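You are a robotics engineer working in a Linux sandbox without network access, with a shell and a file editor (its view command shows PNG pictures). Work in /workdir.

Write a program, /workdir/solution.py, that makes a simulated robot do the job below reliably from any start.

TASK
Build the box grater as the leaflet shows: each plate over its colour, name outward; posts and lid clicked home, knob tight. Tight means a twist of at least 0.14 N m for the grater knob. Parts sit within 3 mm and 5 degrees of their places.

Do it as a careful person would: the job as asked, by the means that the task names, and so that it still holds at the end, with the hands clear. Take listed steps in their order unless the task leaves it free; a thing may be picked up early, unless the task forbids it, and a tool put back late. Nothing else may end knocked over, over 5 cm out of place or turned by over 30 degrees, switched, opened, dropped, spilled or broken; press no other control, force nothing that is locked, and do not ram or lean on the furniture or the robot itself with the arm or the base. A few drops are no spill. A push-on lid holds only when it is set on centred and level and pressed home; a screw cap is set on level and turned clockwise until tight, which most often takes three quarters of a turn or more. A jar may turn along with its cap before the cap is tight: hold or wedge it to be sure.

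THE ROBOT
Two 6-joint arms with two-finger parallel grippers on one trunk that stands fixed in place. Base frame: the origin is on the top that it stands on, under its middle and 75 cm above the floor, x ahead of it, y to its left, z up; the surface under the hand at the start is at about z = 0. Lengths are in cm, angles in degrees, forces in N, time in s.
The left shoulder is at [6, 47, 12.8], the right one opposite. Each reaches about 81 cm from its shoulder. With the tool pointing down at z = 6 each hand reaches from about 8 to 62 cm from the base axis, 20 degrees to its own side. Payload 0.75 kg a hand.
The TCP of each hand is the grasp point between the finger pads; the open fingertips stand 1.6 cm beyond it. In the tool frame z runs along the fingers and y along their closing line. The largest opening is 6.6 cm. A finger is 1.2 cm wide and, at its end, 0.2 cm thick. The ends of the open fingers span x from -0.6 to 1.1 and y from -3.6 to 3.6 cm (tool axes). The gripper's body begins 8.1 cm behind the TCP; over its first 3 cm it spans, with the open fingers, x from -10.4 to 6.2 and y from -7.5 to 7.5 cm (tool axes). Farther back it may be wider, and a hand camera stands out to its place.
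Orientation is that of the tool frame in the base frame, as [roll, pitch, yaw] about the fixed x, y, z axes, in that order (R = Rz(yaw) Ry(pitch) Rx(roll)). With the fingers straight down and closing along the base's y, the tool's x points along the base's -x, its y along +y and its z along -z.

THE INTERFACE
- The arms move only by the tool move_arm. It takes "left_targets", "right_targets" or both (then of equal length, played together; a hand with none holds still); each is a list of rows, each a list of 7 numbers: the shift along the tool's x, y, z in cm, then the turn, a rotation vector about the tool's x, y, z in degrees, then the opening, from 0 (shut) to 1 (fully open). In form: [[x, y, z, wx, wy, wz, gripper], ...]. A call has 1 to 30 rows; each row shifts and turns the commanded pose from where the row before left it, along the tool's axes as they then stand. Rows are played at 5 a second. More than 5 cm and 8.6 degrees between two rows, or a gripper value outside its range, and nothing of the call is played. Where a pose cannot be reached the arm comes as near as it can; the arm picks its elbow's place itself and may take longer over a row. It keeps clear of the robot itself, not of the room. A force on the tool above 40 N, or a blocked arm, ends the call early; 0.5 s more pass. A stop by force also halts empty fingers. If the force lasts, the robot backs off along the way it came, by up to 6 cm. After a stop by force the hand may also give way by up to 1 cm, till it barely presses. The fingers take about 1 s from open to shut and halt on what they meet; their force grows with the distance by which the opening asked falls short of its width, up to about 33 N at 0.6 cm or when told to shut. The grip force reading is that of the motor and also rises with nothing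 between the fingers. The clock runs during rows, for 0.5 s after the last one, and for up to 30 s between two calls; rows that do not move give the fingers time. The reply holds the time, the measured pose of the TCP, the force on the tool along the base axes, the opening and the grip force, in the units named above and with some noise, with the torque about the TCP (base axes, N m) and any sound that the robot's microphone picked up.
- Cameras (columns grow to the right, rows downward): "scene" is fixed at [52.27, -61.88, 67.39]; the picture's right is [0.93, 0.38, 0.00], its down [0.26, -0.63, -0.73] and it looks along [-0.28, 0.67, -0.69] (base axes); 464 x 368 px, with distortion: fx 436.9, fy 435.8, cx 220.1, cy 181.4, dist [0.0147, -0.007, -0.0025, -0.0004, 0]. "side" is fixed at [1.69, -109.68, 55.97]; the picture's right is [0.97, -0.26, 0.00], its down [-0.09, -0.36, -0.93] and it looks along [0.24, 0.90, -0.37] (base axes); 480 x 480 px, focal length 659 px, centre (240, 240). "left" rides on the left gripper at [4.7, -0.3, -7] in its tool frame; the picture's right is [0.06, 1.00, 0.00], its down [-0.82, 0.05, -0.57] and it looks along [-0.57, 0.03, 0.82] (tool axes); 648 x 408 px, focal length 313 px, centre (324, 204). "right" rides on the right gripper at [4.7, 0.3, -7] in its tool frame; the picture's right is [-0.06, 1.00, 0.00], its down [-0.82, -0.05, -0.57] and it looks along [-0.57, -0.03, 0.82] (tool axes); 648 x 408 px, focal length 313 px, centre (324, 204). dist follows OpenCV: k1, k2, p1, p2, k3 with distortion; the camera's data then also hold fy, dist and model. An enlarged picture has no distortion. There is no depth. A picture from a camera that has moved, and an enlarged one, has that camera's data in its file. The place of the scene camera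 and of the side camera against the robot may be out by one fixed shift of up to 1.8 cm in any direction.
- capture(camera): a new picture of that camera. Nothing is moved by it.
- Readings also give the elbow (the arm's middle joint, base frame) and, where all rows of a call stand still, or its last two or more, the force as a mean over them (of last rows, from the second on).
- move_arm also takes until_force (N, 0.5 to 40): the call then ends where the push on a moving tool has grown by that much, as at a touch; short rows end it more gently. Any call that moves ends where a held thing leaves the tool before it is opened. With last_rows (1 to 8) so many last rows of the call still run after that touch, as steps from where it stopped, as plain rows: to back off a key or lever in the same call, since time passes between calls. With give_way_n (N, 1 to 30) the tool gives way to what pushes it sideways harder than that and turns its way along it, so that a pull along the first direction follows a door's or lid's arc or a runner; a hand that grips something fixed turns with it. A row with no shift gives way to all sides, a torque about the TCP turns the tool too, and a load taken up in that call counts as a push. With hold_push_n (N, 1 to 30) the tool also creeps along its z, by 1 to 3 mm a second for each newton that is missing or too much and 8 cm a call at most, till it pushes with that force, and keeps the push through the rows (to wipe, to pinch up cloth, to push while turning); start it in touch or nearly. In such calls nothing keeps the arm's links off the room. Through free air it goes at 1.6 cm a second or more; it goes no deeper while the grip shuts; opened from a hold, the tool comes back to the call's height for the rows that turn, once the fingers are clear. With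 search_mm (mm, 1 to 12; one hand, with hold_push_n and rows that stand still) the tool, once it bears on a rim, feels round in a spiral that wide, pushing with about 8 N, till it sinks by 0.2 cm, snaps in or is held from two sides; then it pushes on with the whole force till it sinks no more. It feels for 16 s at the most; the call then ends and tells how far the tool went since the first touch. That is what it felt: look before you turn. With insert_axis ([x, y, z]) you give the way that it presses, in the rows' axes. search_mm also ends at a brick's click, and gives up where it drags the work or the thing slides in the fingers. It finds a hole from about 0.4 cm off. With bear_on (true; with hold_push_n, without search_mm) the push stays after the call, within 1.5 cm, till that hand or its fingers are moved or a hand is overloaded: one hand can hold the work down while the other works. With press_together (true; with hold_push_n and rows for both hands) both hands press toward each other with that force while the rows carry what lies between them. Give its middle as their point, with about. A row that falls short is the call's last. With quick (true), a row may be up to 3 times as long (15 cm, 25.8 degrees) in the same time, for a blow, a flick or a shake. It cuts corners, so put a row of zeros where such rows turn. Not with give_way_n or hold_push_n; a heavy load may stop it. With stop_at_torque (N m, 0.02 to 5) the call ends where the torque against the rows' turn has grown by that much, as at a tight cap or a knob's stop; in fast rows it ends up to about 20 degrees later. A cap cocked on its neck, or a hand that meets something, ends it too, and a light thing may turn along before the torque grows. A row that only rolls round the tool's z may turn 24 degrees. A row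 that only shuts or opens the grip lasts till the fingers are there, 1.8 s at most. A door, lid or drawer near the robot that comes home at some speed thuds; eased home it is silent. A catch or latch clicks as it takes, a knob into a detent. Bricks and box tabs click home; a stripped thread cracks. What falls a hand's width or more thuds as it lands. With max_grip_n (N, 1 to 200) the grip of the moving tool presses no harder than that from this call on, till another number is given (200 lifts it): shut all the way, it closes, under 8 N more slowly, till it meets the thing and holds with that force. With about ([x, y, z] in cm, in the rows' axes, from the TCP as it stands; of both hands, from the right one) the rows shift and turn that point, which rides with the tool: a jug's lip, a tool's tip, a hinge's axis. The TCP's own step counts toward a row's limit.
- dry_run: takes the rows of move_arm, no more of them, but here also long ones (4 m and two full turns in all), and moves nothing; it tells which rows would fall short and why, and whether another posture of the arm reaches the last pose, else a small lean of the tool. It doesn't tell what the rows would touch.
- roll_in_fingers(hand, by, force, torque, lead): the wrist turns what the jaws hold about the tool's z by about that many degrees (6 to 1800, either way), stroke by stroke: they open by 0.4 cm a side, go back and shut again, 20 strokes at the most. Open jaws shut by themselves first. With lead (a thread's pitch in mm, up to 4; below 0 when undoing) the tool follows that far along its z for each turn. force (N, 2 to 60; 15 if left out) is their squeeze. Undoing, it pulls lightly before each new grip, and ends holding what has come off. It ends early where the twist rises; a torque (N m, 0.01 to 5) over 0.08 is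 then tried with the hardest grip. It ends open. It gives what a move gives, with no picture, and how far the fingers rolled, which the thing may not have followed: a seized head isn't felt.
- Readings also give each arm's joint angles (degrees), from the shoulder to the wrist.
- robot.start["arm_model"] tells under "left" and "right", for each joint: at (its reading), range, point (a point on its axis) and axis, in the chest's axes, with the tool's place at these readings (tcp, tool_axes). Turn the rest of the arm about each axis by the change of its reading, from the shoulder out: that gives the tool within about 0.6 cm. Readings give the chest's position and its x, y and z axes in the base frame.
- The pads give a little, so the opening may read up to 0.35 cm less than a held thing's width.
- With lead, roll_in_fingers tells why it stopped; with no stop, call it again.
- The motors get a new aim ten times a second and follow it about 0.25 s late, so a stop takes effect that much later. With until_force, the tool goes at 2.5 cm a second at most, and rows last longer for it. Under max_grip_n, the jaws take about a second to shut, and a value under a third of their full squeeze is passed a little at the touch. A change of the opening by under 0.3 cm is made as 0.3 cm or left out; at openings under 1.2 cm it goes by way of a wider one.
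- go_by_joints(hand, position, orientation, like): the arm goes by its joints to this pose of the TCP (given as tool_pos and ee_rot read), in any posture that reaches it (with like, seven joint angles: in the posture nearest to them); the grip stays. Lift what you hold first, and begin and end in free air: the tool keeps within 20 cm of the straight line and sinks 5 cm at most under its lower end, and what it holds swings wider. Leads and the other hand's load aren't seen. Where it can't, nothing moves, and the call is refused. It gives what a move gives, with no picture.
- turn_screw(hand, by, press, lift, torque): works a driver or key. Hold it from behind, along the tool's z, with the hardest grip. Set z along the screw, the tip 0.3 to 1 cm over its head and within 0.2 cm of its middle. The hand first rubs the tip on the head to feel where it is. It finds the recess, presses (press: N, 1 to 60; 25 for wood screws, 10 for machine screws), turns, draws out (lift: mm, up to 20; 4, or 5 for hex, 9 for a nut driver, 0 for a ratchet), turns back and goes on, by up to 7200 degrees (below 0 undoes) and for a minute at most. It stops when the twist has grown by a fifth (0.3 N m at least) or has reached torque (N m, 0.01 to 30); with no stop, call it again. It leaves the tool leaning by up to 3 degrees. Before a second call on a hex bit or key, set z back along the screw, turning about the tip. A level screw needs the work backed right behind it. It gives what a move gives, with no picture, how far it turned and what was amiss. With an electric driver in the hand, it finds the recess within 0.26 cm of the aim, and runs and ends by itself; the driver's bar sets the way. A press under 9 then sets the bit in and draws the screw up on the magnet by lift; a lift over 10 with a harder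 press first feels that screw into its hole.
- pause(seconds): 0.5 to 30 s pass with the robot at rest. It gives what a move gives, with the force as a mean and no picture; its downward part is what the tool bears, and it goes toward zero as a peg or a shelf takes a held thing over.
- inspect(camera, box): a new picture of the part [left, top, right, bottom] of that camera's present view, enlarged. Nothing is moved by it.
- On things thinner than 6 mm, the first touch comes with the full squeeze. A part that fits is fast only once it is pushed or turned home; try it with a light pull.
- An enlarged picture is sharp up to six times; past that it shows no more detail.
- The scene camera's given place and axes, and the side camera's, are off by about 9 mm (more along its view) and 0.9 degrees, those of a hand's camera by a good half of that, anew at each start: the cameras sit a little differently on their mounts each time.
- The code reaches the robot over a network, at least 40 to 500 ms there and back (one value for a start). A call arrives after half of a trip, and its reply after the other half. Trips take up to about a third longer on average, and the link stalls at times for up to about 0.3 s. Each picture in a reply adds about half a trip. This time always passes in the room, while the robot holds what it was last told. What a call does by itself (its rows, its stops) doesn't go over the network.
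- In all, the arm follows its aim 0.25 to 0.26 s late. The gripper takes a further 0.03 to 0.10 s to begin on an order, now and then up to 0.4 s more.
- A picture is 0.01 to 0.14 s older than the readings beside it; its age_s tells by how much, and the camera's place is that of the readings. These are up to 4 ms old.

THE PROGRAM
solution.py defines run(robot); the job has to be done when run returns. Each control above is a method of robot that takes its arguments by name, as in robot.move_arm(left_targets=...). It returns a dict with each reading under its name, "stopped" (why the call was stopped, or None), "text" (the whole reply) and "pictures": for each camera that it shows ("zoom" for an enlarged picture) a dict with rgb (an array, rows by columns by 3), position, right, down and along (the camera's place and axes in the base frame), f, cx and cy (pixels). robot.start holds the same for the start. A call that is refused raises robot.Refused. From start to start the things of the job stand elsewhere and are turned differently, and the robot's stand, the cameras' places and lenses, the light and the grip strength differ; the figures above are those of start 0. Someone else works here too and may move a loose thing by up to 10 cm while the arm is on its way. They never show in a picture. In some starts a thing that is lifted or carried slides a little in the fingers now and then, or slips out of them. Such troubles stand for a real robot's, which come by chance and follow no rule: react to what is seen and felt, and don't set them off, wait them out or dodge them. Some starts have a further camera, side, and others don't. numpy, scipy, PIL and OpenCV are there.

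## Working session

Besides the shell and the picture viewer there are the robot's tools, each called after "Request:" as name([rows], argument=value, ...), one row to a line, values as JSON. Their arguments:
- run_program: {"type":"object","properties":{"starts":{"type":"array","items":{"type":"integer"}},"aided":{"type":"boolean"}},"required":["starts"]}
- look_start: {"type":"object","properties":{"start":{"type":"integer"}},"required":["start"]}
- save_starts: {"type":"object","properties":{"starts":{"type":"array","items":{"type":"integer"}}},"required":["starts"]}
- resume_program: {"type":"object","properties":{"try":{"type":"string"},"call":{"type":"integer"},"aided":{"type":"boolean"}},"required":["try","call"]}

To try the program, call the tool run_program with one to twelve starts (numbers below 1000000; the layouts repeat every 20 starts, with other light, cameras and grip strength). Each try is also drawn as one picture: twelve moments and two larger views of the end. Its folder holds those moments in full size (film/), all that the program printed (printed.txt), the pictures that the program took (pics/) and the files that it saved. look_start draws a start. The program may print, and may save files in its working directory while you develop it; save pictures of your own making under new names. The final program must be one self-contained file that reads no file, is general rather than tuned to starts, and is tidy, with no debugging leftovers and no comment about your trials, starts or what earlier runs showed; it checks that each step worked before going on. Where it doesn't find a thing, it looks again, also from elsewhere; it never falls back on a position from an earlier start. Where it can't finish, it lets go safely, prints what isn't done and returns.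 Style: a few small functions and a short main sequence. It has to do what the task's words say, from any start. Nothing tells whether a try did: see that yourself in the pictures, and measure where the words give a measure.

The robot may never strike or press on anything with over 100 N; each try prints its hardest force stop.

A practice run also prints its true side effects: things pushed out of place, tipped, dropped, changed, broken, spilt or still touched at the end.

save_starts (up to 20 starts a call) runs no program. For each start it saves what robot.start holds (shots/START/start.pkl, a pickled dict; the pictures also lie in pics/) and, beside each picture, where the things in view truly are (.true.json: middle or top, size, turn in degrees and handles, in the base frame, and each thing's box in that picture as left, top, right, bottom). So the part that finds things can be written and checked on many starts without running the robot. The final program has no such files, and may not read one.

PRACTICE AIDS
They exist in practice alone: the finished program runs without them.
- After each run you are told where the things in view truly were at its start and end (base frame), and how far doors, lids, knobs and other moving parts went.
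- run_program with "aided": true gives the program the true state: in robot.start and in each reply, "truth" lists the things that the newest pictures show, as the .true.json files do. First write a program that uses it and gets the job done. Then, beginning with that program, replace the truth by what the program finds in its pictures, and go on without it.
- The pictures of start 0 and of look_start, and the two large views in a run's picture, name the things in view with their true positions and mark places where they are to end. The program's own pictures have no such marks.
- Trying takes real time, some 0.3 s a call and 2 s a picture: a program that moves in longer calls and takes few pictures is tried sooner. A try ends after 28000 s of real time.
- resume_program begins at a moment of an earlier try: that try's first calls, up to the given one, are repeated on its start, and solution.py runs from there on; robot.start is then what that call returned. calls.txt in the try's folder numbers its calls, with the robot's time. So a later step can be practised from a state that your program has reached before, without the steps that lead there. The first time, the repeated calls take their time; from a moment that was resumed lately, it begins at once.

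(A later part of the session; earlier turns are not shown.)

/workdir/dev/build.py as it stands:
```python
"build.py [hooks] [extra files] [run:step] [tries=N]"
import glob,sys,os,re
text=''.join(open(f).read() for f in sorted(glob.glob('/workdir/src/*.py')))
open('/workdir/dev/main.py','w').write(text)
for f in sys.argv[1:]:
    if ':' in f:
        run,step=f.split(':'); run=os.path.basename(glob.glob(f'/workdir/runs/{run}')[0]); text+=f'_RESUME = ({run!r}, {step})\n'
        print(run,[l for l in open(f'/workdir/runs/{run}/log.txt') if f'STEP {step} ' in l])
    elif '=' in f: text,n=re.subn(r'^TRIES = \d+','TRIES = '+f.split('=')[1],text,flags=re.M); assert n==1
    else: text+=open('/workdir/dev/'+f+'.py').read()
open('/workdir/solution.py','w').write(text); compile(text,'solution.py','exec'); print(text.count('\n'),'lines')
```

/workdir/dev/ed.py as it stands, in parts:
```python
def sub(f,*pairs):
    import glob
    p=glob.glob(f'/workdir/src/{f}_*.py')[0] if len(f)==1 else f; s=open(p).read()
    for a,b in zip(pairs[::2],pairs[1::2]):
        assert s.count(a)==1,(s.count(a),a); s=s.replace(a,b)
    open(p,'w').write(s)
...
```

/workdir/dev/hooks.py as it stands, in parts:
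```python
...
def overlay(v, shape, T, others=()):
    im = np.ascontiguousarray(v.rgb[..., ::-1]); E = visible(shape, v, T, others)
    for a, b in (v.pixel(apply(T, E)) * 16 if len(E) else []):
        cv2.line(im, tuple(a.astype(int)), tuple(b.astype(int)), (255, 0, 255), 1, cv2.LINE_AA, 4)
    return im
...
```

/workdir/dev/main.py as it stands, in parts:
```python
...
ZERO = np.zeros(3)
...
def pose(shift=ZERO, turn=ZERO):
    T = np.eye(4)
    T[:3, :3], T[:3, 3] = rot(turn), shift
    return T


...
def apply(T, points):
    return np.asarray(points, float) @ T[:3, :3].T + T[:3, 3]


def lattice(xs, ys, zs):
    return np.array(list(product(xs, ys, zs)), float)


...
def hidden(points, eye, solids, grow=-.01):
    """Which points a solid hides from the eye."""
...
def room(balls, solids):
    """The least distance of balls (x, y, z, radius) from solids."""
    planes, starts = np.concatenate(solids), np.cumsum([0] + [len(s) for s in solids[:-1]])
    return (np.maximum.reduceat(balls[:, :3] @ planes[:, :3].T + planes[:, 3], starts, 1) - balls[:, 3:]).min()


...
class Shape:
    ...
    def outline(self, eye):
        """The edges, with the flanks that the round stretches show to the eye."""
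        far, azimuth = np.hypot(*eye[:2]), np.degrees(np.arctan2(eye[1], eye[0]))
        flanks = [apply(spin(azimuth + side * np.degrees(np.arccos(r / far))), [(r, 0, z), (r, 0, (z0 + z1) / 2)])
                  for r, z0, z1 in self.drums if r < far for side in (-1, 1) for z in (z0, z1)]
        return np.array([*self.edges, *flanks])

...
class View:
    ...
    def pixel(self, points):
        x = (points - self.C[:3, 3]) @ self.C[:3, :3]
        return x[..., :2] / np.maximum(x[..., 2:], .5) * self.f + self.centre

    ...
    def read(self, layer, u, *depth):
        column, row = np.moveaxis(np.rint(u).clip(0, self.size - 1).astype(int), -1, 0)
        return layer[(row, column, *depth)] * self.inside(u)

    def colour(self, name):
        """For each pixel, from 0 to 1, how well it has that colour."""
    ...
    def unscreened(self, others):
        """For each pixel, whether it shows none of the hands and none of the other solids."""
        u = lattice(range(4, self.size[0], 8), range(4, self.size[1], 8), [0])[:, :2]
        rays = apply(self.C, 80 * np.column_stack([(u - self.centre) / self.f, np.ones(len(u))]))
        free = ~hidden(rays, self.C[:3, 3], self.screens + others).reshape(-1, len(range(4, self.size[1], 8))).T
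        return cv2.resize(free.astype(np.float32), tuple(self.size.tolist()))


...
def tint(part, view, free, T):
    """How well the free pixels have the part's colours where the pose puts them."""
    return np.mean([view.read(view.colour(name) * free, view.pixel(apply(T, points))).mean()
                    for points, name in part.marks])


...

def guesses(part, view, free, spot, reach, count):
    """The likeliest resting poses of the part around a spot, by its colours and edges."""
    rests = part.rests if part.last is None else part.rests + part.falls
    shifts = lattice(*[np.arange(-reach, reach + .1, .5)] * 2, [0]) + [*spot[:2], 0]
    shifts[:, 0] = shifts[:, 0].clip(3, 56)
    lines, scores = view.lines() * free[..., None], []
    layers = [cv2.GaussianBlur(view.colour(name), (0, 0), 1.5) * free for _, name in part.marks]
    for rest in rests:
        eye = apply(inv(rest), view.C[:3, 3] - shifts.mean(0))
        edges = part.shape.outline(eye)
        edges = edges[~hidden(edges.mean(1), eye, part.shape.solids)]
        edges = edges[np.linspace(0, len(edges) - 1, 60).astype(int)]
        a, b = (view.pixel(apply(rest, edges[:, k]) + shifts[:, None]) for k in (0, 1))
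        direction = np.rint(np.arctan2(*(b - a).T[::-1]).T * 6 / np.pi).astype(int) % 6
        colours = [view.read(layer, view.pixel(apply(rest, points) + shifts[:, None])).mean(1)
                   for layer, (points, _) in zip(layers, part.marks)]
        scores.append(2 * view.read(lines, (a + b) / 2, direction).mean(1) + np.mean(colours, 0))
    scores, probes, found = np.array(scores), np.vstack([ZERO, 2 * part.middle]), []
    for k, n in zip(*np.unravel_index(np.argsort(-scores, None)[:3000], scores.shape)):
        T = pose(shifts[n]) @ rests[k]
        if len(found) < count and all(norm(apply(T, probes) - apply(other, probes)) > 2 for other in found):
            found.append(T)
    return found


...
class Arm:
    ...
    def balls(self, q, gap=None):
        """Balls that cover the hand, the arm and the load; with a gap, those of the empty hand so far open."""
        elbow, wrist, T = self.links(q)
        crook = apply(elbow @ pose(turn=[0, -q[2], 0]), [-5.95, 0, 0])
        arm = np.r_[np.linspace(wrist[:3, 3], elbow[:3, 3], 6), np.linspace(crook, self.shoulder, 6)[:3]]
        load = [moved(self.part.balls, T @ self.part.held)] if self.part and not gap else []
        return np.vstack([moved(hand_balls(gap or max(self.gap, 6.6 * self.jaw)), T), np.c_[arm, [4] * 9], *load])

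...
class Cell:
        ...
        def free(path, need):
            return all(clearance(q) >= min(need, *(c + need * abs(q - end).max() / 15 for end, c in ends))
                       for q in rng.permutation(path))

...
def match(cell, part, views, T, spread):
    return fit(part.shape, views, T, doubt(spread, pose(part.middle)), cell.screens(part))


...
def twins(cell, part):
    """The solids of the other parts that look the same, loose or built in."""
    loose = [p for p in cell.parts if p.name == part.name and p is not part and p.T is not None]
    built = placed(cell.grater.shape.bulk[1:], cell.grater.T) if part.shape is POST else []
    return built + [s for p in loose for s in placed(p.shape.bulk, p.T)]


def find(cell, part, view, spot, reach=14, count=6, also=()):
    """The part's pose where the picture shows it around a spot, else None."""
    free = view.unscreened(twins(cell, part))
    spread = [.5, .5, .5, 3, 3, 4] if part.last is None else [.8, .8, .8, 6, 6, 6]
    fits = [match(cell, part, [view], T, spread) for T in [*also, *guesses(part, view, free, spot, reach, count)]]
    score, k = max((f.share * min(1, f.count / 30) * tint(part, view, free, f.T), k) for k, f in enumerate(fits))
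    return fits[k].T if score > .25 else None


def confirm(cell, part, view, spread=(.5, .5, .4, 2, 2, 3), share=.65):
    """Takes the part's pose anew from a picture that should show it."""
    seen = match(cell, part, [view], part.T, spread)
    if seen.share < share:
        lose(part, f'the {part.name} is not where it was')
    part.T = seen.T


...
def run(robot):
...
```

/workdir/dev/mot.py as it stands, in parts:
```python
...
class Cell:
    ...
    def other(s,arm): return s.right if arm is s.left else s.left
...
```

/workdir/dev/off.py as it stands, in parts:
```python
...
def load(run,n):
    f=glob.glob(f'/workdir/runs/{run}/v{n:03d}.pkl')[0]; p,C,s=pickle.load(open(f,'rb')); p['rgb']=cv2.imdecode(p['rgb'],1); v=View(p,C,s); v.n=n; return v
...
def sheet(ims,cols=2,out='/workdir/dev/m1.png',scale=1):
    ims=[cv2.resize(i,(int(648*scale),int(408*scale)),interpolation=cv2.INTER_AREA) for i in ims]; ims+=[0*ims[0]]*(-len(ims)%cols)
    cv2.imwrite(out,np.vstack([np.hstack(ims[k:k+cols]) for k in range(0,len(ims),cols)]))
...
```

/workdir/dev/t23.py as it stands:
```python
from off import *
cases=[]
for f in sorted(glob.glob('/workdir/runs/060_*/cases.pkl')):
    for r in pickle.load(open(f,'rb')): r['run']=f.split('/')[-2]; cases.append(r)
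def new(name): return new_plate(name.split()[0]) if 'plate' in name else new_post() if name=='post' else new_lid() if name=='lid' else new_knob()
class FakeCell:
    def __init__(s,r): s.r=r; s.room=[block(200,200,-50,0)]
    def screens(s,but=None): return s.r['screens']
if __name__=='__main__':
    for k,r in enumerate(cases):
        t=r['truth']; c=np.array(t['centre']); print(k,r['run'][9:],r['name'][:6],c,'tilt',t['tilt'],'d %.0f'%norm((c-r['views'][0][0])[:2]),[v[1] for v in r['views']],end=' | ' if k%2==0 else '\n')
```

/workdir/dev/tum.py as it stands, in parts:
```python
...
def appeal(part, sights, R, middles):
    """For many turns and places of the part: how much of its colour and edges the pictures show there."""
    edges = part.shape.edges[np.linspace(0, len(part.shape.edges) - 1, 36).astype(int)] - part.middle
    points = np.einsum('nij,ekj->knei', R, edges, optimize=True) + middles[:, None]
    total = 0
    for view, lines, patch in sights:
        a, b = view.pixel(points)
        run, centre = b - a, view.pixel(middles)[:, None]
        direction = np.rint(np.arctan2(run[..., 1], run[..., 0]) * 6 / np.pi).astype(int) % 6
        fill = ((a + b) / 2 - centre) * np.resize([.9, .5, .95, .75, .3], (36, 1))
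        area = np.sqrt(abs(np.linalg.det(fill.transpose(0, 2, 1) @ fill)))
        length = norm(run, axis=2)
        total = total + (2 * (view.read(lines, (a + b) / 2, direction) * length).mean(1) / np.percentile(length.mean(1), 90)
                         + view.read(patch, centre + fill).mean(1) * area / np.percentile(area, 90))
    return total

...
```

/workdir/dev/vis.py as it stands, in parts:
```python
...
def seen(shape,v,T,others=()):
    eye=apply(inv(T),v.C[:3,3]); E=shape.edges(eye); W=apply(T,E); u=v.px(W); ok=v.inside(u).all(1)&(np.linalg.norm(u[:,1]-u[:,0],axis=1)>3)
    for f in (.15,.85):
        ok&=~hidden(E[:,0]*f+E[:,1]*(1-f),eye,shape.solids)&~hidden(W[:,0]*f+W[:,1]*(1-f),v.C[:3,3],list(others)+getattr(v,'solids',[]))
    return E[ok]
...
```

```bash
cd /workdir/dev; cat > tum2.py <<'E'
from t23 import *
import os
P=dict(N=60000,count=6,pts=36,keep=200,bur=.2,noise=.25)
P.update(eval(os.environ.get('P','{}')))
def tumbles(part, views, frees, spot, reach, count):
    """The likeliest poses of a part that may lie any way: many are drawn, and the best of them are varied."""
    def appeal(R, middles):
        ends, total = np.einsum('nij,ekj->knei', R, edges, optimize=True) + middles[:, None], 0
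        for view, lines, patch in sights:
            (a, b), centre = view.pixel(ends), view.pixel(middles)[:, None]
            fill = ((a + b) / 2 - centre) * np.resize([.9, .5, .95, .75, .3], (len(edges), 1))
            length, area = norm(b - a, axis=2), np.sqrt(abs(np.linalg.det(fill.transpose(0, 2, 1) @ fill)))
            total += 2 * (view.read(lines, (a + b) / 2, heading(b - a)) * length).mean(1) / np.percentile(length, 60)
            total += view.read(patch, centre + fill).mean(1) * area / np.percentile(area, 90)
        return total

    rng, n = np.random.default_rng(0), P['N']
    edges = part.shape.edges[np.linspace(0, len(part.shape.edges) - 1, P['pts']).astype(int)] - part.middle
    sights = [(v, v.lines() * free[..., None], (2 * cv2.GaussianBlur(cv2.dilate(v.colour(part.marks[0][1]), np.ones((5, 5))), (0, 0), 1.5) - 1) * free) for v, free in zip(views, frees)]
    R = (Rotation.from_rotvec(rng.normal(0, 1, (n, 3)) * rng.exponential(P['noise'], (n, 1))) * Rotation.from_euler('z', rng.uniform(0, 7, (n, 1)))
         * Rotation.create_group('O')[rng.integers(24, size=n)])
    middles = np.c_[spot[:2] + rng.uniform(-reach, reach, (n, 2)), rng.uniform(0, 3.3, n) - (R.as_matrix()[:, 2] @ edges[:, 0].T).min(1)]
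    for size in (1, .7, .5, .3, .2, .1, 0):
        M = R.as_matrix()
        score = appeal(M, middles)
        best = np.argsort(-score)[:1500]
        kinds = np.rint(np.c_[middles[best], M[best] @ part.middle] / 1.5)
        best = best[np.sort(np.unique(kinds, axis=0, return_index=True)[1])][:P['keep']]
        best = np.repeat(best, 25 if size else 1); noise = rng.normal(0, size, (len(best), 6)) * (np.arange(len(best)) % 25 > 0)[:, None]
        R, middles = Rotation.from_rotvec(noise[:, 3:] * .15) * R[best], middles[best] + noise[:, :3] * .8
    return [pose(m, r) @ pose(-part.middle) for m, r in zip(middles, R.as_rotvec(degrees=True))], appeal
def heading(run): return np.rint(np.arctan2(run[..., 1], run[..., 0]) * 6 / np.pi).astype(int) % 6
def buried(part, T, solids):
    return np.mean([room(np.array([[*p, 0]]), solids) < -.4 for p in apply(T, part.balls[:, :3])])
def distinct(part, poses, count):
    found, probes = [], np.vstack([ZERO, 2 * part.middle])
    for T in poses:
        if len(found) < count and all(norm(apply(T, probes) - apply(o, probes)) > 2 for o in found): found.append(T)
    return found
CENTRE=dict(post=8,plate=6.5,lid=2.15,knob=1.9)
def error(r,T):
    c=apply(T,[0,0,CENTRE[r['name'].split()[-1]]]); return norm(c-r['truth']['centre']), np.degrees(np.arccos(T[2,2].clip(-1,1)))-r['truth']['tilt']
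def go(k,pair):
    r=cases[k]; part=new(r['name']); part.last=r['last']; cell=FakeCell(r); spot,ns=r['views'][pair]; views=[load(r['run'],n) for n in ns]; t=time.process_time()
    reach=14 if pair==0 else 6
    solids=cell.room+cell.screens(); frees=[v.unscreened(r['twins']) for v in views]
    poses,appeal=tumbles(part,views,frees,spot,reach,6)
    poses=distinct(part,[T for T in poses if buried(part,T,solids)<P['bur']],P['count']); t1=time.process_time()-t
    flip=pose(part.middle,[180,0,0])@pose(-part.middle)
    out=[]
    for T in poses:
        for F in (T,T@flip):
            f=match(cell,part,views,F,P.get('spread',[.4,.4,1,4,4,10]))
            out.append((f,buried(part,f.T,solids),np.mean([tint(part,v,fr,f.T) for v,fr in zip(views,frees)]),*error(r,f.T)))
    ap=appeal(np.array([o[0].T[:3,:3] for o in out]),np.array([apply(o[0].T,part.middle) for o in out]))
    return dict(k=k,pair=pair,out=[(*o,a) for o,a in zip(out,ap)],t=(t1,time.process_time()-t),raw=[error(r,T) for T in poses])
def _go(a): return go(*a)
def report(res,score):
    ok=0
    for R in res:
        o=max(R['out'],key=score); good=o[3]<1 and abs(o[4])<8; ok+=good; b=min(R['out'],key=lambda o:o[3]+abs(o[4])/8)
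        if not good or os.environ.get('V'): print(R['k'],R['pair'],cases[R['k']]['name'][:6],'OK ' if good else 'BAD','err %.1f %.0f share %.2f n %d bur %.2f tint %.2f ap %.2f'%(o[3],o[4],o[0].share,o[0].count,o[1],o[2],o[5]),'' if good else '| best err %.1f %.0f share %.2f n %d tint %.2f ap %.2f'%(b[3],b[4],b[0].share,b[0].count,b[2],b[5]))
    print(ok,'of',len(res),'time',np.mean([R['t'] for R in res],0))
if __name__=='__main__':
    from multiprocessing import Pool
    cv2.setNumThreads(1)
    jobs=[(k,p) for k,r in enumerate(cases) for p in range(len(r['views'])) if k!=2 and (len(sys.argv)<2 or sys.argv[1] in r['name'])]
    res=Pool(2).map(_go,jobs); pickle.dump(res,open('tum2.pkl','wb'))
    report(res,lambda o:o[0].share*o[5]*(o[1]<P['bur']))
E
export OMP_NUM_THREADS=1 OPENBLAS_NUM_THREADS=1; time V=1 python3 tum2.py
```

```text
0 0 post BAD err 10.2 -33 share 0.56 n 149 bur 0.00 tint 0.50 ap 0.69 | best err 10.2 -33 share 0.56 n 149 tint 0.50 ap 0.69
0 1 post BAD err 5.4 -3 share 0.72 n 123 bur 0.00 tint 0.39 ap 1.01 | best err 4.9 0 share 0.72 n 111 tint 0.37 ap 0.56
1 0 red pl OK  err 0.6 -0 share 0.94 n 117 bur 0.00 tint 0.67 ap 3.45 
1 1 red pl OK  err 0.6 -0 share 0.97 n 126 bur 0.00 tint 0.89 ap 3.78 
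3 0 post BAD err 1.7 146 share 0.85 n 152 bur 0.00 tint 0.36 ap 1.01 | best err 0.6 6 share 0.80 n 152 tint 0.37 ap 1.00
4 0 yellow BAD err 1.5 22 share 0.64 n 89 bur 0.07 tint 0.42 ap 1.97 | best err 0.2 -0 share 0.90 n 105 tint 0.94 ap 2.77
5 0 lid OK  err 0.3 0 share 0.96 n 142 bur 0.00 tint 0.60 ap 2.23 
6 0 post BAD err 6.0 8 share 0.64 n 140 bur 0.00 tint 0.46 ap 1.14 | best err 5.4 1 share 0.56 n 150 tint 0.50 ap 1.22
6 1 post BAD err 1.3 -2 share 0.94 n 158 bur 0.00 tint 0.50 ap 1.63 | best err 1.3 -2 share 0.94 n 158 tint 0.50 ap 1.63
7 0 red pl BAD err 1.4 1 share 0.98 n 50 bur 0.00 tint 0.32 ap 1.35 | best err 1.1 -1 share 0.98 n 47 tint 0.27 ap 1.24
7 1 red pl BAD err 1.4 1 share 0.96 n 112 bur 0.00 tint 0.97 ap 3.63 | best err 1.1 -0 share 0.71 n 109 tint 0.49 ap 2.44
8 0 post BAD err 19.1 -0 share 0.64 n 136 bur 0.00 tint 0.50 ap 1.28 | best err 14.9 -6 share 0.55 n 148 tint 0.50 ap 0.54
8 1 post OK  err 1.0 -0 share 1.00 n 140 bur 0.00 tint 0.50 ap 1.90 
9 0 blue p BAD err 1.8 -4 share 0.94 n 88 bur 0.00 tint 0.60 ap 2.65 | best err 1.2 -1 share 0.88 n 78 tint 0.50 ap 2.52
9 1 blue p BAD err 1.3 -0 share 0.94 n 120 bur 0.00 tint 0.65 ap 3.84 | best err 1.3 -0 share 0.94 n 120 tint 0.65 ap 3.84
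10 0 lid BAD err 3.0 178 share 0.97 n 78 bur 0.00 tint 0.88 ap 2.34 | best err 1.2 0 share 0.89 n 167 tint 0.84 ap 2.50
11 0 knob OK  err 0.9 3 share 0.97 n 88 bur 0.00 tint 1.00 ap 3.30 
12 0 post OK  err 0.9 0 share 0.92 n 154 bur 0.00 tint 0.39 ap 1.28 
13 0 blue p OK  err 0.3 0 share 0.98 n 124 bur 0.00 tint 0.69 ap 3.93 
13 1 blue p OK  err 0.4 -0 share 0.99 n 129 bur 0.00 tint 0.72 ap 3.87 
14 0 post OK  err 0.6 0 share 0.97 n 119 bur 0.00 tint 0.47 ap 1.38 
14 1 post OK  err 0.6 1 share 0.99 n 135 bur 0.00 tint 0.50 ap 1.57 
15 0 orange OK  err 0.3 -1 share 0.99 n 79 bur 0.00 tint 0.59 ap 1.69 
15 1 orange OK  err 0.2 -0 share 0.98 n 111 bur 0.00 tint 0.90 ap 3.06 
16 0 lid OK  err 0.4 -1 share 0.96 n 175 bur 0.00 tint 0.87 ap 2.45 
17 0 knob OK  err 0.6 2 share 0.98 n 93 bur 0.00 tint 1.00 ap 3.36 
18 0 post OK  err 0.2 -0 share 0.98 n 103 bur 0.00 tint 0.38 ap 1.20 
18 1 post OK  err 0.4 -0 share 0.97 n 180 bur 0.00 tint 0.50 ap 1.75 
19 0 yellow OK  err 0.3 -0 share 0.96 n 105 bur 0.00 tint 0.73 ap 2.67 
20 0 post OK  err 0.6 -4 share 0.92 n 152 bur 0.00 tint 0.50 ap 1.57 
20 1 post OK  err 0.3 0 share 0.98 n 140 bur 0.00 tint 0.50 ap 1.77 
21 0 blue p OK  err 0.1 -0 share 0.97 n 67 bur 0.00 tint 0.56 ap 2.17 
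21 1 blue p OK  err 0.2 -0 share 0.93 n 117 bur 0.00 tint 1.00 ap 2.89 
22 0 post BAD err 8.7 -24 share 0.99 n 118 bur 0.00 tint 0.43 ap 1.63 | best err 8.1 2 share 0.98 n 107 tint 0.44 ap 1.40
22 1 post OK  err 0.1 -0 share 0.99 n 157 bur 0.00 tint 0.50 ap 1.84 
23 0 orange BAD err 1.1 178 share 0.77 n 99 bur 0.00 tint 0.59 ap 2.35 | best err 0.1 1 share 0.95 n 108 tint 0.99 ap 2.91
24 0 lid OK  err 0.1 0 share 0.92 n 168 bur 0.00 tint 0.89 ap 2.59 
25 0 knob OK  err 0.1 -1 share 0.97 n 117 bur 0.00 tint 0.92 ap 3.60 
25 1 knob OK  err 0.2 -1 share 0.96 n 122 bur 0.00 tint 0.96 ap 3.88 
26 0 post BAD err 3.6 12 share 0.81 n 100 bur 0.00 tint 0.38 ap 1.04 | best err 4.4 1 share 0.73 n 106 tint 0.38 ap 1.09
26 1 post BAD err 2.7 2 share 0.90 n 168 bur 0.00 tint 0.50 ap 1.72 | best err 0.7 1 share 0.98 n 156 tint 0.50 ap 1.57
27 0 orange BAD err 1.8 -0 share 0.70 n 127 bur 0.00 tint 0.59 ap 2.57 | best err 0.3 0 share 0.93 n 110 tint 1.00 ap 2.60
28 0 post OK  err 0.3 -0 share 0.94 n 70 bur 0.00 tint 0.24 ap 0.94 
28 1 post OK  err 0.4 0 share 0.99 n 119 bur 0.00 tint 0.34 ap 1.31 
29 0 blue p OK  err 0.2 0 share 0.99 n 76 bur 0.00 tint 0.58 ap 2.15 
29 1 blue p OK  err 0.3 -0 share 0.99 n 83 bur 0.00 tint 0.69 ap 3.26 
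30 0 lid OK  err 0.4 1 share 0.98 n 144 bur 0.00 tint 0.76 ap 2.62 
31 0 knob OK  err 0.4 1 share 0.97 n 96 bur 0.00 tint 0.99 ap 3.40 
32 0 post BAD err 7.8 -9 share 0.84 n 157 bur 0.00 tint 0.50 ap 1.46 | best err 3.0 -3 share 0.80 n 172 tint 0.43 ap 1.48
33 0 red pl OK  err 0.9 1 share 0.96 n 57 bur 0.00 tint 0.38 ap 2.49 
33 1 red pl BAD err 6.3 80 share 0.78 n 65 bur 0.13 tint 0.18 ap 1.77 | best err 5.9 -60 share 0.72 n 108 tint 0.37 ap 0.72
34 0 post BAD err 5.8 14 share 0.98 n 123 bur 0.00 tint 0.39 ap 1.34 | best err 5.1 10 share 0.86 n 133 tint 0.47 ap 1.39
34 1 post OK  err 0.4 -1 share 0.98 n 114 bur 0.00 tint 0.50 ap 1.61 
35 0 orange OK  err 0.6 -0 share 0.94 n 94 bur 0.00 tint 0.61 ap 2.33 
35 1 orange OK  err 0.7 -0 share 0.97 n 131 bur 0.00 tint 0.72 ap 3.09 
36 0 lid OK  err 0.5 -0 share 0.95 n 166 bur 0.00 tint 0.38 ap 2.11 
37 0 knob OK  err 0.5 -0 share 1.00 n 106 bur 0.00 tint 1.00 ap 3.10 
38 0 post BAD err 7.2 -7 share 0.82 n 133 bur 0.00 tint 0.47 ap 1.43 | best err 2.3 7 share 0.83 n 156 tint 0.50 ap 1.31
38 1 post BAD err 3.1 -2 share 0.84 n 155 bur 0.00 tint 0.50 ap 1.42 | best err 3.1 -2 share 0.84 n 155 tint 0.50 ap 1.42
37 of 59 time [2.06 3.97]
real	2m11.255s
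user	3m34.247s
sys	0m22.299s
```

```bash
cd /workdir/dev; python3 - <<'E'
s=open('tum2.py').read()
s=s.replace("""    for T in poses:
        for F in (T,T@flip):
            f=match(cell,part,views,F,P.get('spread',[.4,.4,1,4,4,10]))
            out.append((f,buried(part,f.T,solids),np.mean([tint(part,v,fr,f.T) for v,fr in zip(views,frees)]),*error(r,f.T)))
""","""    src=[]
    cands=[('t',F,P.get('spread',[.4,.4,1,4,4,10])) for T in poses for F in (T,T@flip)]+[('g%d'%i,T,[.8,.8,.8,6,6,6]) for i,(v,fr) in enumerate(zip(views,frees)) for T in guesses(part,v,fr,spot,reach,4)]
    for name,F,sp in cands:
            f=match(cell,part,views,F,sp); src.append(name)
            out.append((f,buried(part,f.T,solids),np.mean([tint(part,v,fr,f.T) for v,fr in zip(views,frees)]),*error(r,f.T)))
""").replace("out=[(*o,a) for o,a in zip(out,ap)]","out=[(*o,a,n) for o,a,n in zip(out,ap,src)]")
s=s.replace("def report(res,score):","def report(res,score,show=True):").replace("o[3]<1 and","o[3]<1.6 and").replace("if not good or os.environ.get('V')","if show and not good or os.environ.get('V')")
s=s.replace("if k!=2 and","if k!=2 and (k,p) not in ((22,0),(34,0)) and")
s=s.replace("    report(res,lambda o:o[0].share*o[5]*(o[1]<P['bur']))","""    base=lambda o:(o[0].share-.5)*min(1,o[0].count/60)*o[2]*(o[1]<P['bur'])
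    for w in ('t','g','g1','tg'): print(w,end=' '); report(res,lambda o:base(o)*(o[6][0] in w if len(w)!=2 or w=='tg' else o[6]==w),w=='tg')""")
open('tum2.py','w').write(s)
E
export OMP_NUM_THREADS=1 OPENBLAS_NUM_THREADS=1; time python3 tum2.py
```

```text
t 36 of 57 time [ 2.01 11.2 ]
g 33 of 57 time [ 2.01 11.2 ]
g1 30 of 57 time [ 2.01 11.2 ]
tg 1 0 red pl BAD err 0.6 -50 share 0.89 n 120 bur 0.00 tint 0.95 ap 2.82 | best err 0.6 0 share 0.96 n 103 tint 0.66 ap 3.02
3 0 post BAD err 11.4 64 share 0.83 n 87 bur 0.00 tint 0.41 ap 0.46 | best err 0.6 6 share 0.80 n 152 tint 0.37 ap 1.12
4 0 yellow BAD err 4.4 148 share 0.66 n 138 bur 0.00 tint 0.56 ap 1.66 | best err 0.2 -0 share 0.90 n 105 tint 0.94 ap 2.63
7 0 red pl BAD err 1.5 -18 share 0.97 n 60 bur 0.00 tint 0.80 ap 1.53 | best err 1.1 -1 share 0.98 n 47 tint 0.27 ap 1.51
9 0 blue p BAD err 2.0 2 share 0.96 n 81 bur 0.07 tint 0.68 ap 2.73 | best err 1.2 -1 share 0.88 n 78 tint 0.50 ap 2.65
9 1 blue p BAD err 3.5 1 share 0.89 n 83 bur 0.00 tint 0.99 ap 2.18 | best err 1.3 -0 share 0.94 n 120 tint 0.65 ap 3.86
10 0 lid BAD err 3.3 179 share 0.99 n 78 bur 0.00 tint 0.88 ap 2.27 | best err 1.2 0 share 0.89 n 167 tint 0.84 ap 2.58
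18 0 post BAD err 4.9 -6 share 0.87 n 142 bur 0.00 tint 0.50 ap 1.22 | best err 0.2 -0 share 0.98 n 103 tint 0.38 ap 1.35
23 0 orange BAD err 1.1 178 share 0.77 n 99 bur 0.00 tint 0.59 ap 2.43 | best err 0.1 1 share 0.94 n 108 tint 0.99 ap 3.00
24 0 lid BAD err 3.0 178 share 0.97 n 78 bur 0.00 tint 0.93 ap 2.44 | best err 0.1 0 share 0.92 n 168 tint 0.89 ap 2.68
27 0 orange BAD err 3.1 170 share 0.72 n 128 bur 0.00 tint 0.68 ap 1.85 | best err 0.3 0 share 0.95 n 110 tint 1.00 ap 2.70
28 0 post BAD err 14.9 0 share 0.86 n 72 bur 0.12 tint 0.45 ap 0.51 | best err 0.3 -0 share 0.94 n 70 tint 0.24 ap 1.12
30 0 lid BAD err 3.2 179 share 1.00 n 62 bur 0.00 tint 0.76 ap 2.39 | best err 0.4 1 share 0.98 n 144 tint 0.76 ap 2.71
32 0 post BAD err 1.6 -8 share 0.94 n 140 bur 0.00 tint 0.43 ap 1.41 | best err 0.5 -1 share 0.91 n 149 tint 0.41 ap 1.48
36 0 lid BAD err 3.1 145 share 0.99 n 73 bur 0.00 tint 0.36 ap 2.10 | best err 0.5 -0 share 0.96 n 178 tint 0.38 ap 2.20
42 of 57 time [ 2.01 11.2 ]
real	5m46.233s
user	10m17.423s
sys	0m22.862s
```

```bash
cd /workdir/dev; cat > t24.py <<'E'
from tum2 import *
res=pickle.load(open('tum2.pkl','rb'))
F={'cur':lambda o:o[0].share*min(1,o[0].count/60)*o[2],
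 'cnt.7':lambda o:(o[0].share-.7)*o[0].count,
 'cnt.7t':lambda o:(o[0].share-.7)*o[0].count*o[2],
 'cnt.75':lambda o:(o[0].share-.75)*o[0].count,
 'cnt.75t':lambda o:(o[0].share-.75)*o[0].count*o[2],
 'cnt.75st':lambda o:(o[0].share-.75)*o[0].count*o[2]**.5,
 'cnt.8':lambda o:(o[0].share-.8)*o[0].count,
 'sq.7t':lambda o:(o[0].share-.7)*o[0].count**.5*o[2],
 'cnt.7ap':lambda o:(o[0].share-.7)*o[0].count*o[5],
 'cnt.6ap':lambda o:(o[0].share-.6)*o[0].count*o[5],
 'sq.7ap':lambda o:(o[0].share-.7)*o[0].count**.5*o[5],
 '.7ap':lambda o:(o[0].share-.7)*o[5],
}
for n,f in F.items():
    row=[]
    for w in ('t','g','tg'):
        ok=0
        for R in res:
            o=max([o for o in R['out'] if o[6][0] in w],key=lambda o:f(o) if o[1]<.25 else -99); ok+=o[3]<1.6 and abs(o[4])<8
        row.append(ok)
    print(n,row)
for n in sys.argv[1:]:
    report(res,lambda o:F[n](o) if o[1]<.25 else -99)
    print(sorted(round(max(F[n](o) for o in R['out'] if o[1]<.25),1) for R in res))
E
python3 t24.py cnt.75
```

```text
cur [np.int64(38), np.int64(35), np.int64(43)]
cnt.7 [np.int64(44), np.int64(40), np.int64(50)]
cnt.7t [np.int64(43), np.int64(39), np.int64(49)]
cnt.75 [np.int64(43), np.int64(40), np.int64(49)]
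cnt.75t [np.int64(44), np.int64(39), np.int64(50)]
cnt.75st [np.int64(45), np.int64(40), np.int64(51)]
cnt.8 [np.int64(43), np.int64(39), np.int64(49)]
sq.7t [np.int64(43), np.int64(39), np.int64(49)]
cnt.7ap [np.int64(45), np.int64(40), np.int64(51)]
cnt.6ap [np.int64(45), np.int64(41), np.int64(52)]
sq.7ap [np.int64(46), np.int64(40), np.int64(52)]
.7ap [np.int64(42), np.int64(37), np.int64(49)]
3 0 post BAD err 1.7 146 share 0.85 n 152 bur 0.00 tint 0.36 ap 1.13 | best err 0.6 6 share 0.80 n 152 tint 0.37 ap 1.12
7 0 red pl BAD err 1.5 -18 share 0.97 n 60 bur 0.00 tint 0.79 ap 1.53 | best err 1.1 -1 share 0.98 n 47 tint 0.27 ap 1.51
9 0 blue p BAD err 2.0 2 share 0.96 n 81 bur 0.07 tint 0.68 ap 2.73 | best err 1.2 -1 share 0.88 n 78 tint 0.50 ap 2.65
12 0 post BAD err 1.8 108 share 0.95 n 148 bur 0.00 tint 0.35 ap 1.13 | best err 0.3 0 share 0.82 n 165 tint 0.41 ap 1.17
18 0 post BAD err 1.3 -8 share 1.00 n 95 bur 0.00 tint 0.34 ap 1.17 | best err 0.2 -0 share 0.98 n 103 tint 0.38 ap 1.35
32 0 post BAD err 1.6 -8 share 0.94 n 140 bur 0.00 tint 0.43 ap 1.41 | best err 0.5 -1 share 0.91 n 149 tint 0.41 ap 1.48
33 1 red pl BAD err 6.2 -77 share 0.85 n 95 bur 0.07 tint 0.31 ap 1.68 | best err 1.0 -0 share 0.82 n 79 tint 0.58 ap 1.25
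34 1 post BAD err 5.8 10 share 0.96 n 158 bur 0.00 tint 0.45 ap 1.56 | best err 0.4 -0 share 0.97 n 113 tint 0.50 ap 1.55
49 of 57 time [ 2.01 11.2 ]
[np.float64(9.7), np.float64(13.0), np.float64(13.5), np.float64(14.0), np.float64(14.8), np.float64(15.0), np.float64(17.2), np.float64(17.2), np.float64(17.5), np.float64(18.0), np.float64(18.8), np.float64(19.0), np.float64(19.7), np.float64(20.7), np.float64(21.2), np.float64(21.3), np.float64(21.5), np.float64(21.5), np.float64(22.0), np.float64(22.2), np.float64(22.3), np.float64(23.0), np.float64(23.8), np.float64(23.8), np.float64(24.0), np.float64(24.8), np.float64(25.3), np.float64(25.5), np.float64(25.7), np.float64(25.8), np.float64(25.8), np.float64(26.0), np.float64(26.0), np.float64(26.5), np.float64(26.5), np.float64(27.5), np.float64(27.7), np.float64(28.7), np.float64(29.0), np.float64(29.0), np.float64(29.5), np.float64(30.0), np.float64(31.2), np.float64(31.2), np.float64(31.7), np.float64(31.7), np.float64(32.0), np.float64(33.0), np.float64(33.0), np.float64(33.5), np.float64(35.0), np.float64(35.5), np.float64(36.0), np.float64(36.5), np.float64(36.7), np.float64(40.0), np.float64(40.5)]
```

```bash
cd /workdir/dev; python3 - <<'E'
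s=open('tum2.py').read()
s=s.replace("part.last=r['last']; cell","part.falls=[]; part.last=r['last']; cell").replace("bur=.2,","bur=.25,")
s=s.replace("[('g%d'%i,T,[.8,.8,.8,6,6,6]) for i,(v,fr) in enumerate(zip(views,frees)) for T in guesses(part,v,fr,spot,reach,4)]","[('g',T,[.5,.5,.5,3,3,4]) for T in guesses(part,views[0],frees[0],spot,reach,3)]")
i=s.index("    base=lambda o")
s=s[:i]+"    report(res,lambda o:((o[0].share-.7)*o[0].count*o[2]**.5+3*o[0].T[2,2]) if o[1]<.25 else -99)\n"
open('tum2.py','w').write(s)
E
export OMP_NUM_THREADS=1 OPENBLAS_NUM_THREADS=1; time P='dict(N=150000,count=10,noise=.2)' python3 tum2.py
```

```text
0 0 post BAD err 5.0 8 share 0.74 n 142 bur 0.12 tint 0.49 ap 1.09 | best err 5.0 8 share 0.74 n 142 tint 0.49 ap 1.09
0 1 post BAD err 6.1 -22 share 0.76 n 90 bur 0.00 tint 0.35 ap 0.76 | best err 5.3 2 share 0.76 n 115 tint 0.38 ap 0.87
1 0 red pl BAD err 0.5 -51 share 0.87 n 134 bur 0.00 tint 0.93 ap 2.47 | best err 0.6 -0 share 0.95 n 117 tint 0.67 ap 2.87
6 0 post BAD err 13.5 -90 share 0.89 n 140 bur 0.12 tint 0.09 ap 0.18 | best err 3.9 -5 share 0.70 n 151 tint 0.50 ap 1.36
6 1 post BAD err 1.7 2 share 0.92 n 168 bur 0.00 tint 0.50 ap 1.45 | best err 1.4 -2 share 0.92 n 158 tint 0.50 ap 1.52
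7 0 red pl BAD err 1.5 -18 share 0.97 n 60 bur 0.00 tint 0.80 ap 1.29 | best err 1.0 -1 share 0.98 n 47 tint 0.27 ap 1.23
8 0 post BAD err 19.3 -89 share 0.74 n 99 bur 0.00 tint 0.31 ap 0.25 | best err 14.3 -8 share 0.49 n 109 tint 0.50 ap 0.18
9 0 blue p BAD err 2.1 2 share 0.97 n 89 bur 0.07 tint 0.68 ap 2.45 | best err 1.2 -1 share 0.90 n 78 tint 0.50 ap 2.39
26 0 post BAD err 4.0 -12 share 0.79 n 104 bur 0.00 tint 0.38 ap 0.80 | best err 3.4 -1 share 0.72 n 118 tint 0.34 ap 0.82
32 0 post BAD err 2.9 -13 share 0.87 n 160 bur 0.00 tint 0.44 ap 1.44 | best err 3.1 -0 share 0.77 n 159 tint 0.47 ap 1.44
33 1 red pl BAD err 8.3 -84 share 0.80 n 128 bur 0.00 tint 0.31 ap 1.09 | best err 2.8 -2 share 0.68 n 114 tint 0.39 ap 1.29
34 1 post BAD err 5.7 3 share 0.97 n 156 bur 0.00 tint 0.45 ap 1.58 | best err 0.4 -0 share 0.97 n 115 tint 0.50 ap 1.50
38 0 post BAD err 2.5 -12 share 0.84 n 160 bur 0.00 tint 0.50 ap 1.42 | best err 3.2 -2 share 0.79 n 155 tint 0.50 ap 1.33
38 1 post BAD err 3.0 -1 share 0.84 n 154 bur 0.00 tint 0.50 ap 1.43 | best err 2.0 3 share 0.84 n 155 tint 0.50 ap 1.44
43 of 57 time [3.83 7.6 ]
real	4m12.388s
user	6m30.113s
sys	0m45.109s
```

```bash
cd /workdir; cp -r src src_059; cd dev; cat ed.py; cat > e60.py <<'E'
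from ed import *
s=open('/workdir/src/c_vision.py').read()
i=s.index('def guesses(')
s=s[:i]+'''def judge(part, view, free):
    """A function that scores many turns and shifts of the part at once, by its colours and some of the edges."""
    lines = view.lines() * free[..., None]
    layers = [(cv2.GaussianBlur(view.colour(name), (0, 0), 1.5) * free, points) for points, name in part.marks]

    def score(edges, count, R, shifts):
        def pixel(points):
            return view.pixel(points @ R.swapaxes(-1, -2) + shifts[:, None])

        a, b = map(pixel, edges[np.linspace(0, len(edges) - 1, count).astype(int)].swapaxes(0, 1))
        direction = np.rint(np.arctan2(*(b - a).T[::-1]).T * 6 / np.pi).astype(int) % 6
        colours = [view.read(layer, pixel(points)).mean(1) for layer, points in layers]
        return 2 * view.read(lines, (a + b) / 2, direction).mean(1) + np.mean(colours, 0)
    return score


def distinct(part, poses, count):
    """The first poses that differ from each other."""
    probes, found = np.vstack([ZERO, 2 * part.middle]), []
    for T in poses:
        if len(found) < count and all(norm(apply(T, probes) - apply(other, probes)) > 2 for other in found):
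            found.append(T)
    return found


def guesses(part, view, free, rests, spot, reach, count):
    """The likeliest poses of a part that rests in one of these ways around a spot."""
    shifts = lattice(*[np.arange(-reach, reach + .1, .5)] * 2, [0]) + [*spot[:2], 0]
    shifts[:, 0] = shifts[:, 0].clip(3, 56)
    score, scores = judge(part, view, free), []
    for rest in rests:
        eye = apply(inv(rest), view.C[:3, 3] - shifts.mean(0))
        edges = part.shape.outline(eye)
        edges = edges[~hidden(edges.mean(1), eye, part.shape.solids)]
        scores.append(score(edges, 60, rest[:3, :3], shifts + rest[:3, 3]))
    best = zip(*np.unravel_index(np.argsort(-np.array(scores), None)[:3000], np.shape(scores)))
    return distinct(part, (pose(shifts[n]) @ rests[k] for k, n in best), count)


def tumbles(part, judges, spot, reach, count, draws=60000):
    """The likeliest poses of a part that may lean any way: many are drawn, and the best are varied again and again."""
    rng, edges = np.random.default_rng(0), part.shape.edges
    R = Rotation.random(draws, rng).as_matrix()
    heights = rng.uniform(0, 3.3, draws) - (R[:, 2] @ (edges[::4, 0] - part.middle).T).min(1)
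    middles = np.c_[spot[:2] + rng.uniform(-reach, reach, (draws, 2)), heights]
    for size in (1, .7, .5, .3, .2, .1, 0):
        best = np.argsort(-sum(score(edges, 36, R, middles - R @ part.middle) for score in judges))[:1500]
        kinds = np.rint(np.c_[middles[best], R[best] @ part.middle] / 1.5)
        best = np.repeat(best[np.sort(np.unique(kinds, axis=0, return_index=True)[1])][:200], 25)
        change = rng.normal(0, size, (len(best), 6)) * (np.arange(len(best)) % 25 > 0)[:, None]
        R = Rotation.from_rotvec(.15 * change[:, 3:]).as_matrix() @ R[best]
        middles = middles[best] + .8 * change[:, :3]
    turns = Rotation.from_matrix(R[::25]).as_rotvec(degrees=True)
    return distinct(part, (pose(m, turn) @ pose(-part.middle) for m, turn in zip(middles[::25], turns)), count)
'''
open('/workdir/src/c_vision.py','w').write(s)
sub('e_find','''    spread = [.5, .5, .5, 3, 3, 4] if part.last is None else [.8, .8, .8, 6, 6, 6]
    fits = [match(cell, part, [view], T, spread) for T in [*also, *guesses(part, view, free, spot, reach, count)]]
''','''    poses = [*also, *guesses(part, view, free, part.rests, spot, reach, count)]
    fits = [match(cell, part, [view], T, [.5, .5, .5, 3, 3, 4]) for T in poses]
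''','''def confirm(''','''def find_fallen(cell, part, views, spot, reach, also):
    """The pose in which the pictures together show a part that may lie any way around a spot, else None."""
    def merit(seen):
        buried = np.mean([room(np.array([[*p, .4]]), solids) < -.8 for p in apply(seen.T, part.balls[:, :3])])
        colour = np.mean([tint(part, view, free, seen.T) for view, free in sights])
        return seen.count * (seen.share - .7) * np.sqrt(colour) * (buried < .25) + 2 * seen.T[2, 2]

    sights = [(view, view.unscreened(twins(cell, part))) for view in views]
    solids, flip = cell.room[:1] + cell.screens(part), pose(2 * part.middle, [180, 0, 0])
    leaning = tumbles(part, [judge(part, *sight) for sight in sights], spot, reach, 6)
    resting = [T for sight in sights for T in guesses(part, *sight, part.rests + part.falls, spot, reach, 4)]
    fits = [match(cell, part, views, T, [.6, .6, 1, 5, 5, 8]) for T in [also, *resting, *leaning]]
    best = max(fits, key=merit)
    fits += [match(cell, part, views, best.T @ pose([0, 0, z]) @ F, [.3, .3, 1, 2, 2, 10])
             for z in (-2, 0, 2) for F in (pose(), flip)]
    best = max(fits, key=merit)
    return best.T, merit(best), best


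def confirm(''')
E
python3 e60.py; cd ..; python3 dev/build.py; cat > dev/t25.py <<'E'
from t23 import *
import main,os
CENTRE=dict(post=8,plate=6.5,lid=2.15,knob=1.9)
def error(r,T):
    c=apply(T,[0,0,CENTRE[r['name'].split()[-1]]]); return norm(c-r['truth']['centre']), np.degrees(np.arccos(T[2,2].clip(-1,1)))-r['truth']['tilt']
def go(a):
    k,pair=a; r=cases[k]; part=new(r['name']); part.last=r['last']; cell=FakeCell(r); spot,ns=r['views'][pair]; views=[load(r['run'],n) for n in ns]; t=time.process_time()
    main.twins=lambda c,p:r['twins']
    T,m,f=find_fallen(cell,part,views,spot,14 if pair==0 else 6,r['last'])
    return k,pair,T,m,f.share,f.count,*error(r,T),time.process_time()-t
if __name__=='__main__':
    from multiprocessing import Pool
    cv2.setNumThreads(1)
    jobs=[(k,p) for k,r in enumerate(cases) for p in range(len(r['views'])) if k!=2 and (k,p) not in ((22,0),(34,0),(34,1)) and (len(sys.argv)<2 or sys.argv[1] in r['name'])]
    res=Pool(2).map(go,jobs,1); pickle.dump(res,open('t25.pkl','wb')); good=[o for o in res if o[6]<1.6 and abs(o[7])<8]
    for o in res:
        if not(o[6]<1.6 and abs(o[7])<8): print(o[0],o[1],cases[o[0]]['name'][:6],'merit %.1f share %.2f n %d err %.1f %.0f'%o[3:8])
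    print(len(good),'of',len(res),'time %.1f'%np.mean([o[8] for o in res]),'good merits',[(round(o[3]),round(o[4],2)) for o in sorted(good,key=lambda o:o[3])[:8]])
E
cd dev; export OMP_NUM_THREADS=1 OPENBLAS_NUM_THREADS=1; time python3 t25.py | sed 's/np.float64//g'
```

```text
def sub(f,*pairs):
    import glob
    p=glob.glob(f'/workdir/src/{f}_*.py')[0] if len(f)==1 else f; s=open(p).read()
    for a,b in zip(pairs[::2],pairs[1::2]):
        assert s.count(a)==1,(s.count(a),a); s=s.replace(a,b)
    open(p,'w').write(s)
def func(f,name,text):
    "replaces a top-level function or a method"
    import glob,re
    p=glob.glob(f'/workdir/src/{f}_*.py')[0]; L=open(p).read().split('\n')
    i=[k for k,l in enumerate(L) if re.match(r'\s*(def|class) '+name+r'\b',l)]; assert len(i)==1,(name,i); i=i[0]; ind=len(L[i])-len(L[i].lstrip()); j=i+1
    while j<len(L) and (not L[j].strip() or len(L[j])-len(L[j].lstrip())>ind): j+=1
    while not L[j-1].strip(): j-=1
    if text: L[i:j]=text.strip('\n').split('\n')
    else: L[i:j+(2 if ind==0 else 1)]=[]
    open(p,'w').write('\n'.join(L))
1432 linesTraceback (most recent call last):
  File "/workdir/dev/e60.py", line 60, in <module>
    sub('e_find','''    spread = [.5, .5, .5, 3, 3, 4] if part.last is None else [.8, .8, .8, 6, 6, 6]
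    ~~~^^^^^^^^^^^^^^^^^^^^^^^^^^^^^^^^^^^^^^^^^^^^^^^^^^^^^^^^^^^^^^^^^^^^^^^^^^^^^^^^^^^^^^^^^^^^^^^
        fits = [match(cell, part, [view], T, spread) for T in [*also, *guesses(part, view, free, spot, reach, count)]]
        ^^^^^^^^^^^^^^^^^^^^^^^^^^^^^^^^^^^^^^^^^^^^^^^^^^^^^^^^^^^^^^^^^^^^^^^^^^^^^^^^^^^^^^^^^^^^^^^^^^^^^^^^^^^^^^
    ...<20 lines>...
    
    
    def confirm(''')
    ^^^^^^^^^^^^^^^^
  File "/workdir/dev/ed.py", line 3, in sub
    p=glob.glob(f'/workdir/src/{f}_*.py')[0] if len(f)==1 else f; s=open(p).read()
                                                                    ~~~~^^^
FileNotFoundError: [Errno 2] No such file or directory: 'e_find'
multiprocessing.pool.RemoteTraceback: 
"""
Traceback (most recent call last):
  File "/workdir/dev/t25.py", line 9, in go
    T,m,f=find_fallen(cell,part,views,spot,14 if pair==0 else 6,r['last'])
          ^^^^^^^^^^^
NameError: name 'find_fallen' is not defined. Did you mean: 'find_again'?
"""

The above exception was the direct cause of the following exception:

Traceback (most recent call last):
  File "/workdir/dev/t25.py", line 15, in <module>
    res=Pool(2).map(go,jobs,1); pickle.dump(res,open('t25.pkl','wb')); good=[o for o in res if o[6]<1.6 and abs(o[7])<8]
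NameError: name 'find_fallen' is not defined

real	0m1.442s
user	0m1.562s
sys	0m0.435s
```

```bash
cd /workdir; cp src_059/* src/; cd dev; sed -i "s/sub('e_find'/sub('e'/" e60.py; python3 e60.py; cd ..; python3 dev/build.py; cd dev; export OMP_NUM_THREADS=1 OPENBLAS_NUM_THREADS=1; time python3 t25.py | sed 's/np.float64//g'
```

```text
1451 lines
1 0 red pl merit 24.6 share 0.88 n 135 err 0.5 -51
7 0 red pl merit 4.9 share 0.82 n 60 err 3.8 -7
9 0 blue p merit 17.4 share 0.95 n 87 err 1.8 -3
9 1 blue p merit 19.7 share 0.90 n 109 err 1.6 -3
12 0 post merit 8.5 share 0.83 n 108 err 9.5 51
14 0 post merit 30.7 share 0.97 n 152 err 9.7 -85
14 1 post merit 28.7 share 0.96 n 146 err 9.7 -85
18 0 post merit 19.5 share 0.89 n 148 err 4.9 -5
21 0 blue p merit 6.4 share 0.79 n 103 err 6.3 46
28 0 post merit 9.3 share 0.90 n 69 err 15.3 1
32 0 post merit 22.8 share 0.93 n 149 err 1.4 -19
45 of 56 time 11.1 good merits [(12, (0.85)), (13, (0.98)), (14, (0.94)), (14, (0.98)), (15, (0.96)), (17, (0.99)), (18, (0.99)), (18, (0.95))]
real	5m21.796s
user	10m12.146s
sys	0m13.361s
```

```bash
cd /workdir/dev; cat > t26.py <<'E'
from t23 import *
res={(o[0],o[1]):o for o in pickle.load(open('t25.pkl','rb'))}; ims=[]
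for a in sys.argv[1:]:
    k,p=map(int,a.split('/')); r=cases[k]; o=res[k,p]
    for n in r['views'][p][1]:
        v=load(r['run'],n); im=overlay(v,new(r['name']).shape,o[2],r['screens']); cv2.circle(im,tuple(v.pixel(np.array(r['truth']['centre'])).astype(int)),4,(0,255,0),1); ims.append(im)
sheet(ims,4,scale=.7)
E
python3 t26.py 1/0 12/0 32/0 9/1
```

```text
(no output)
```

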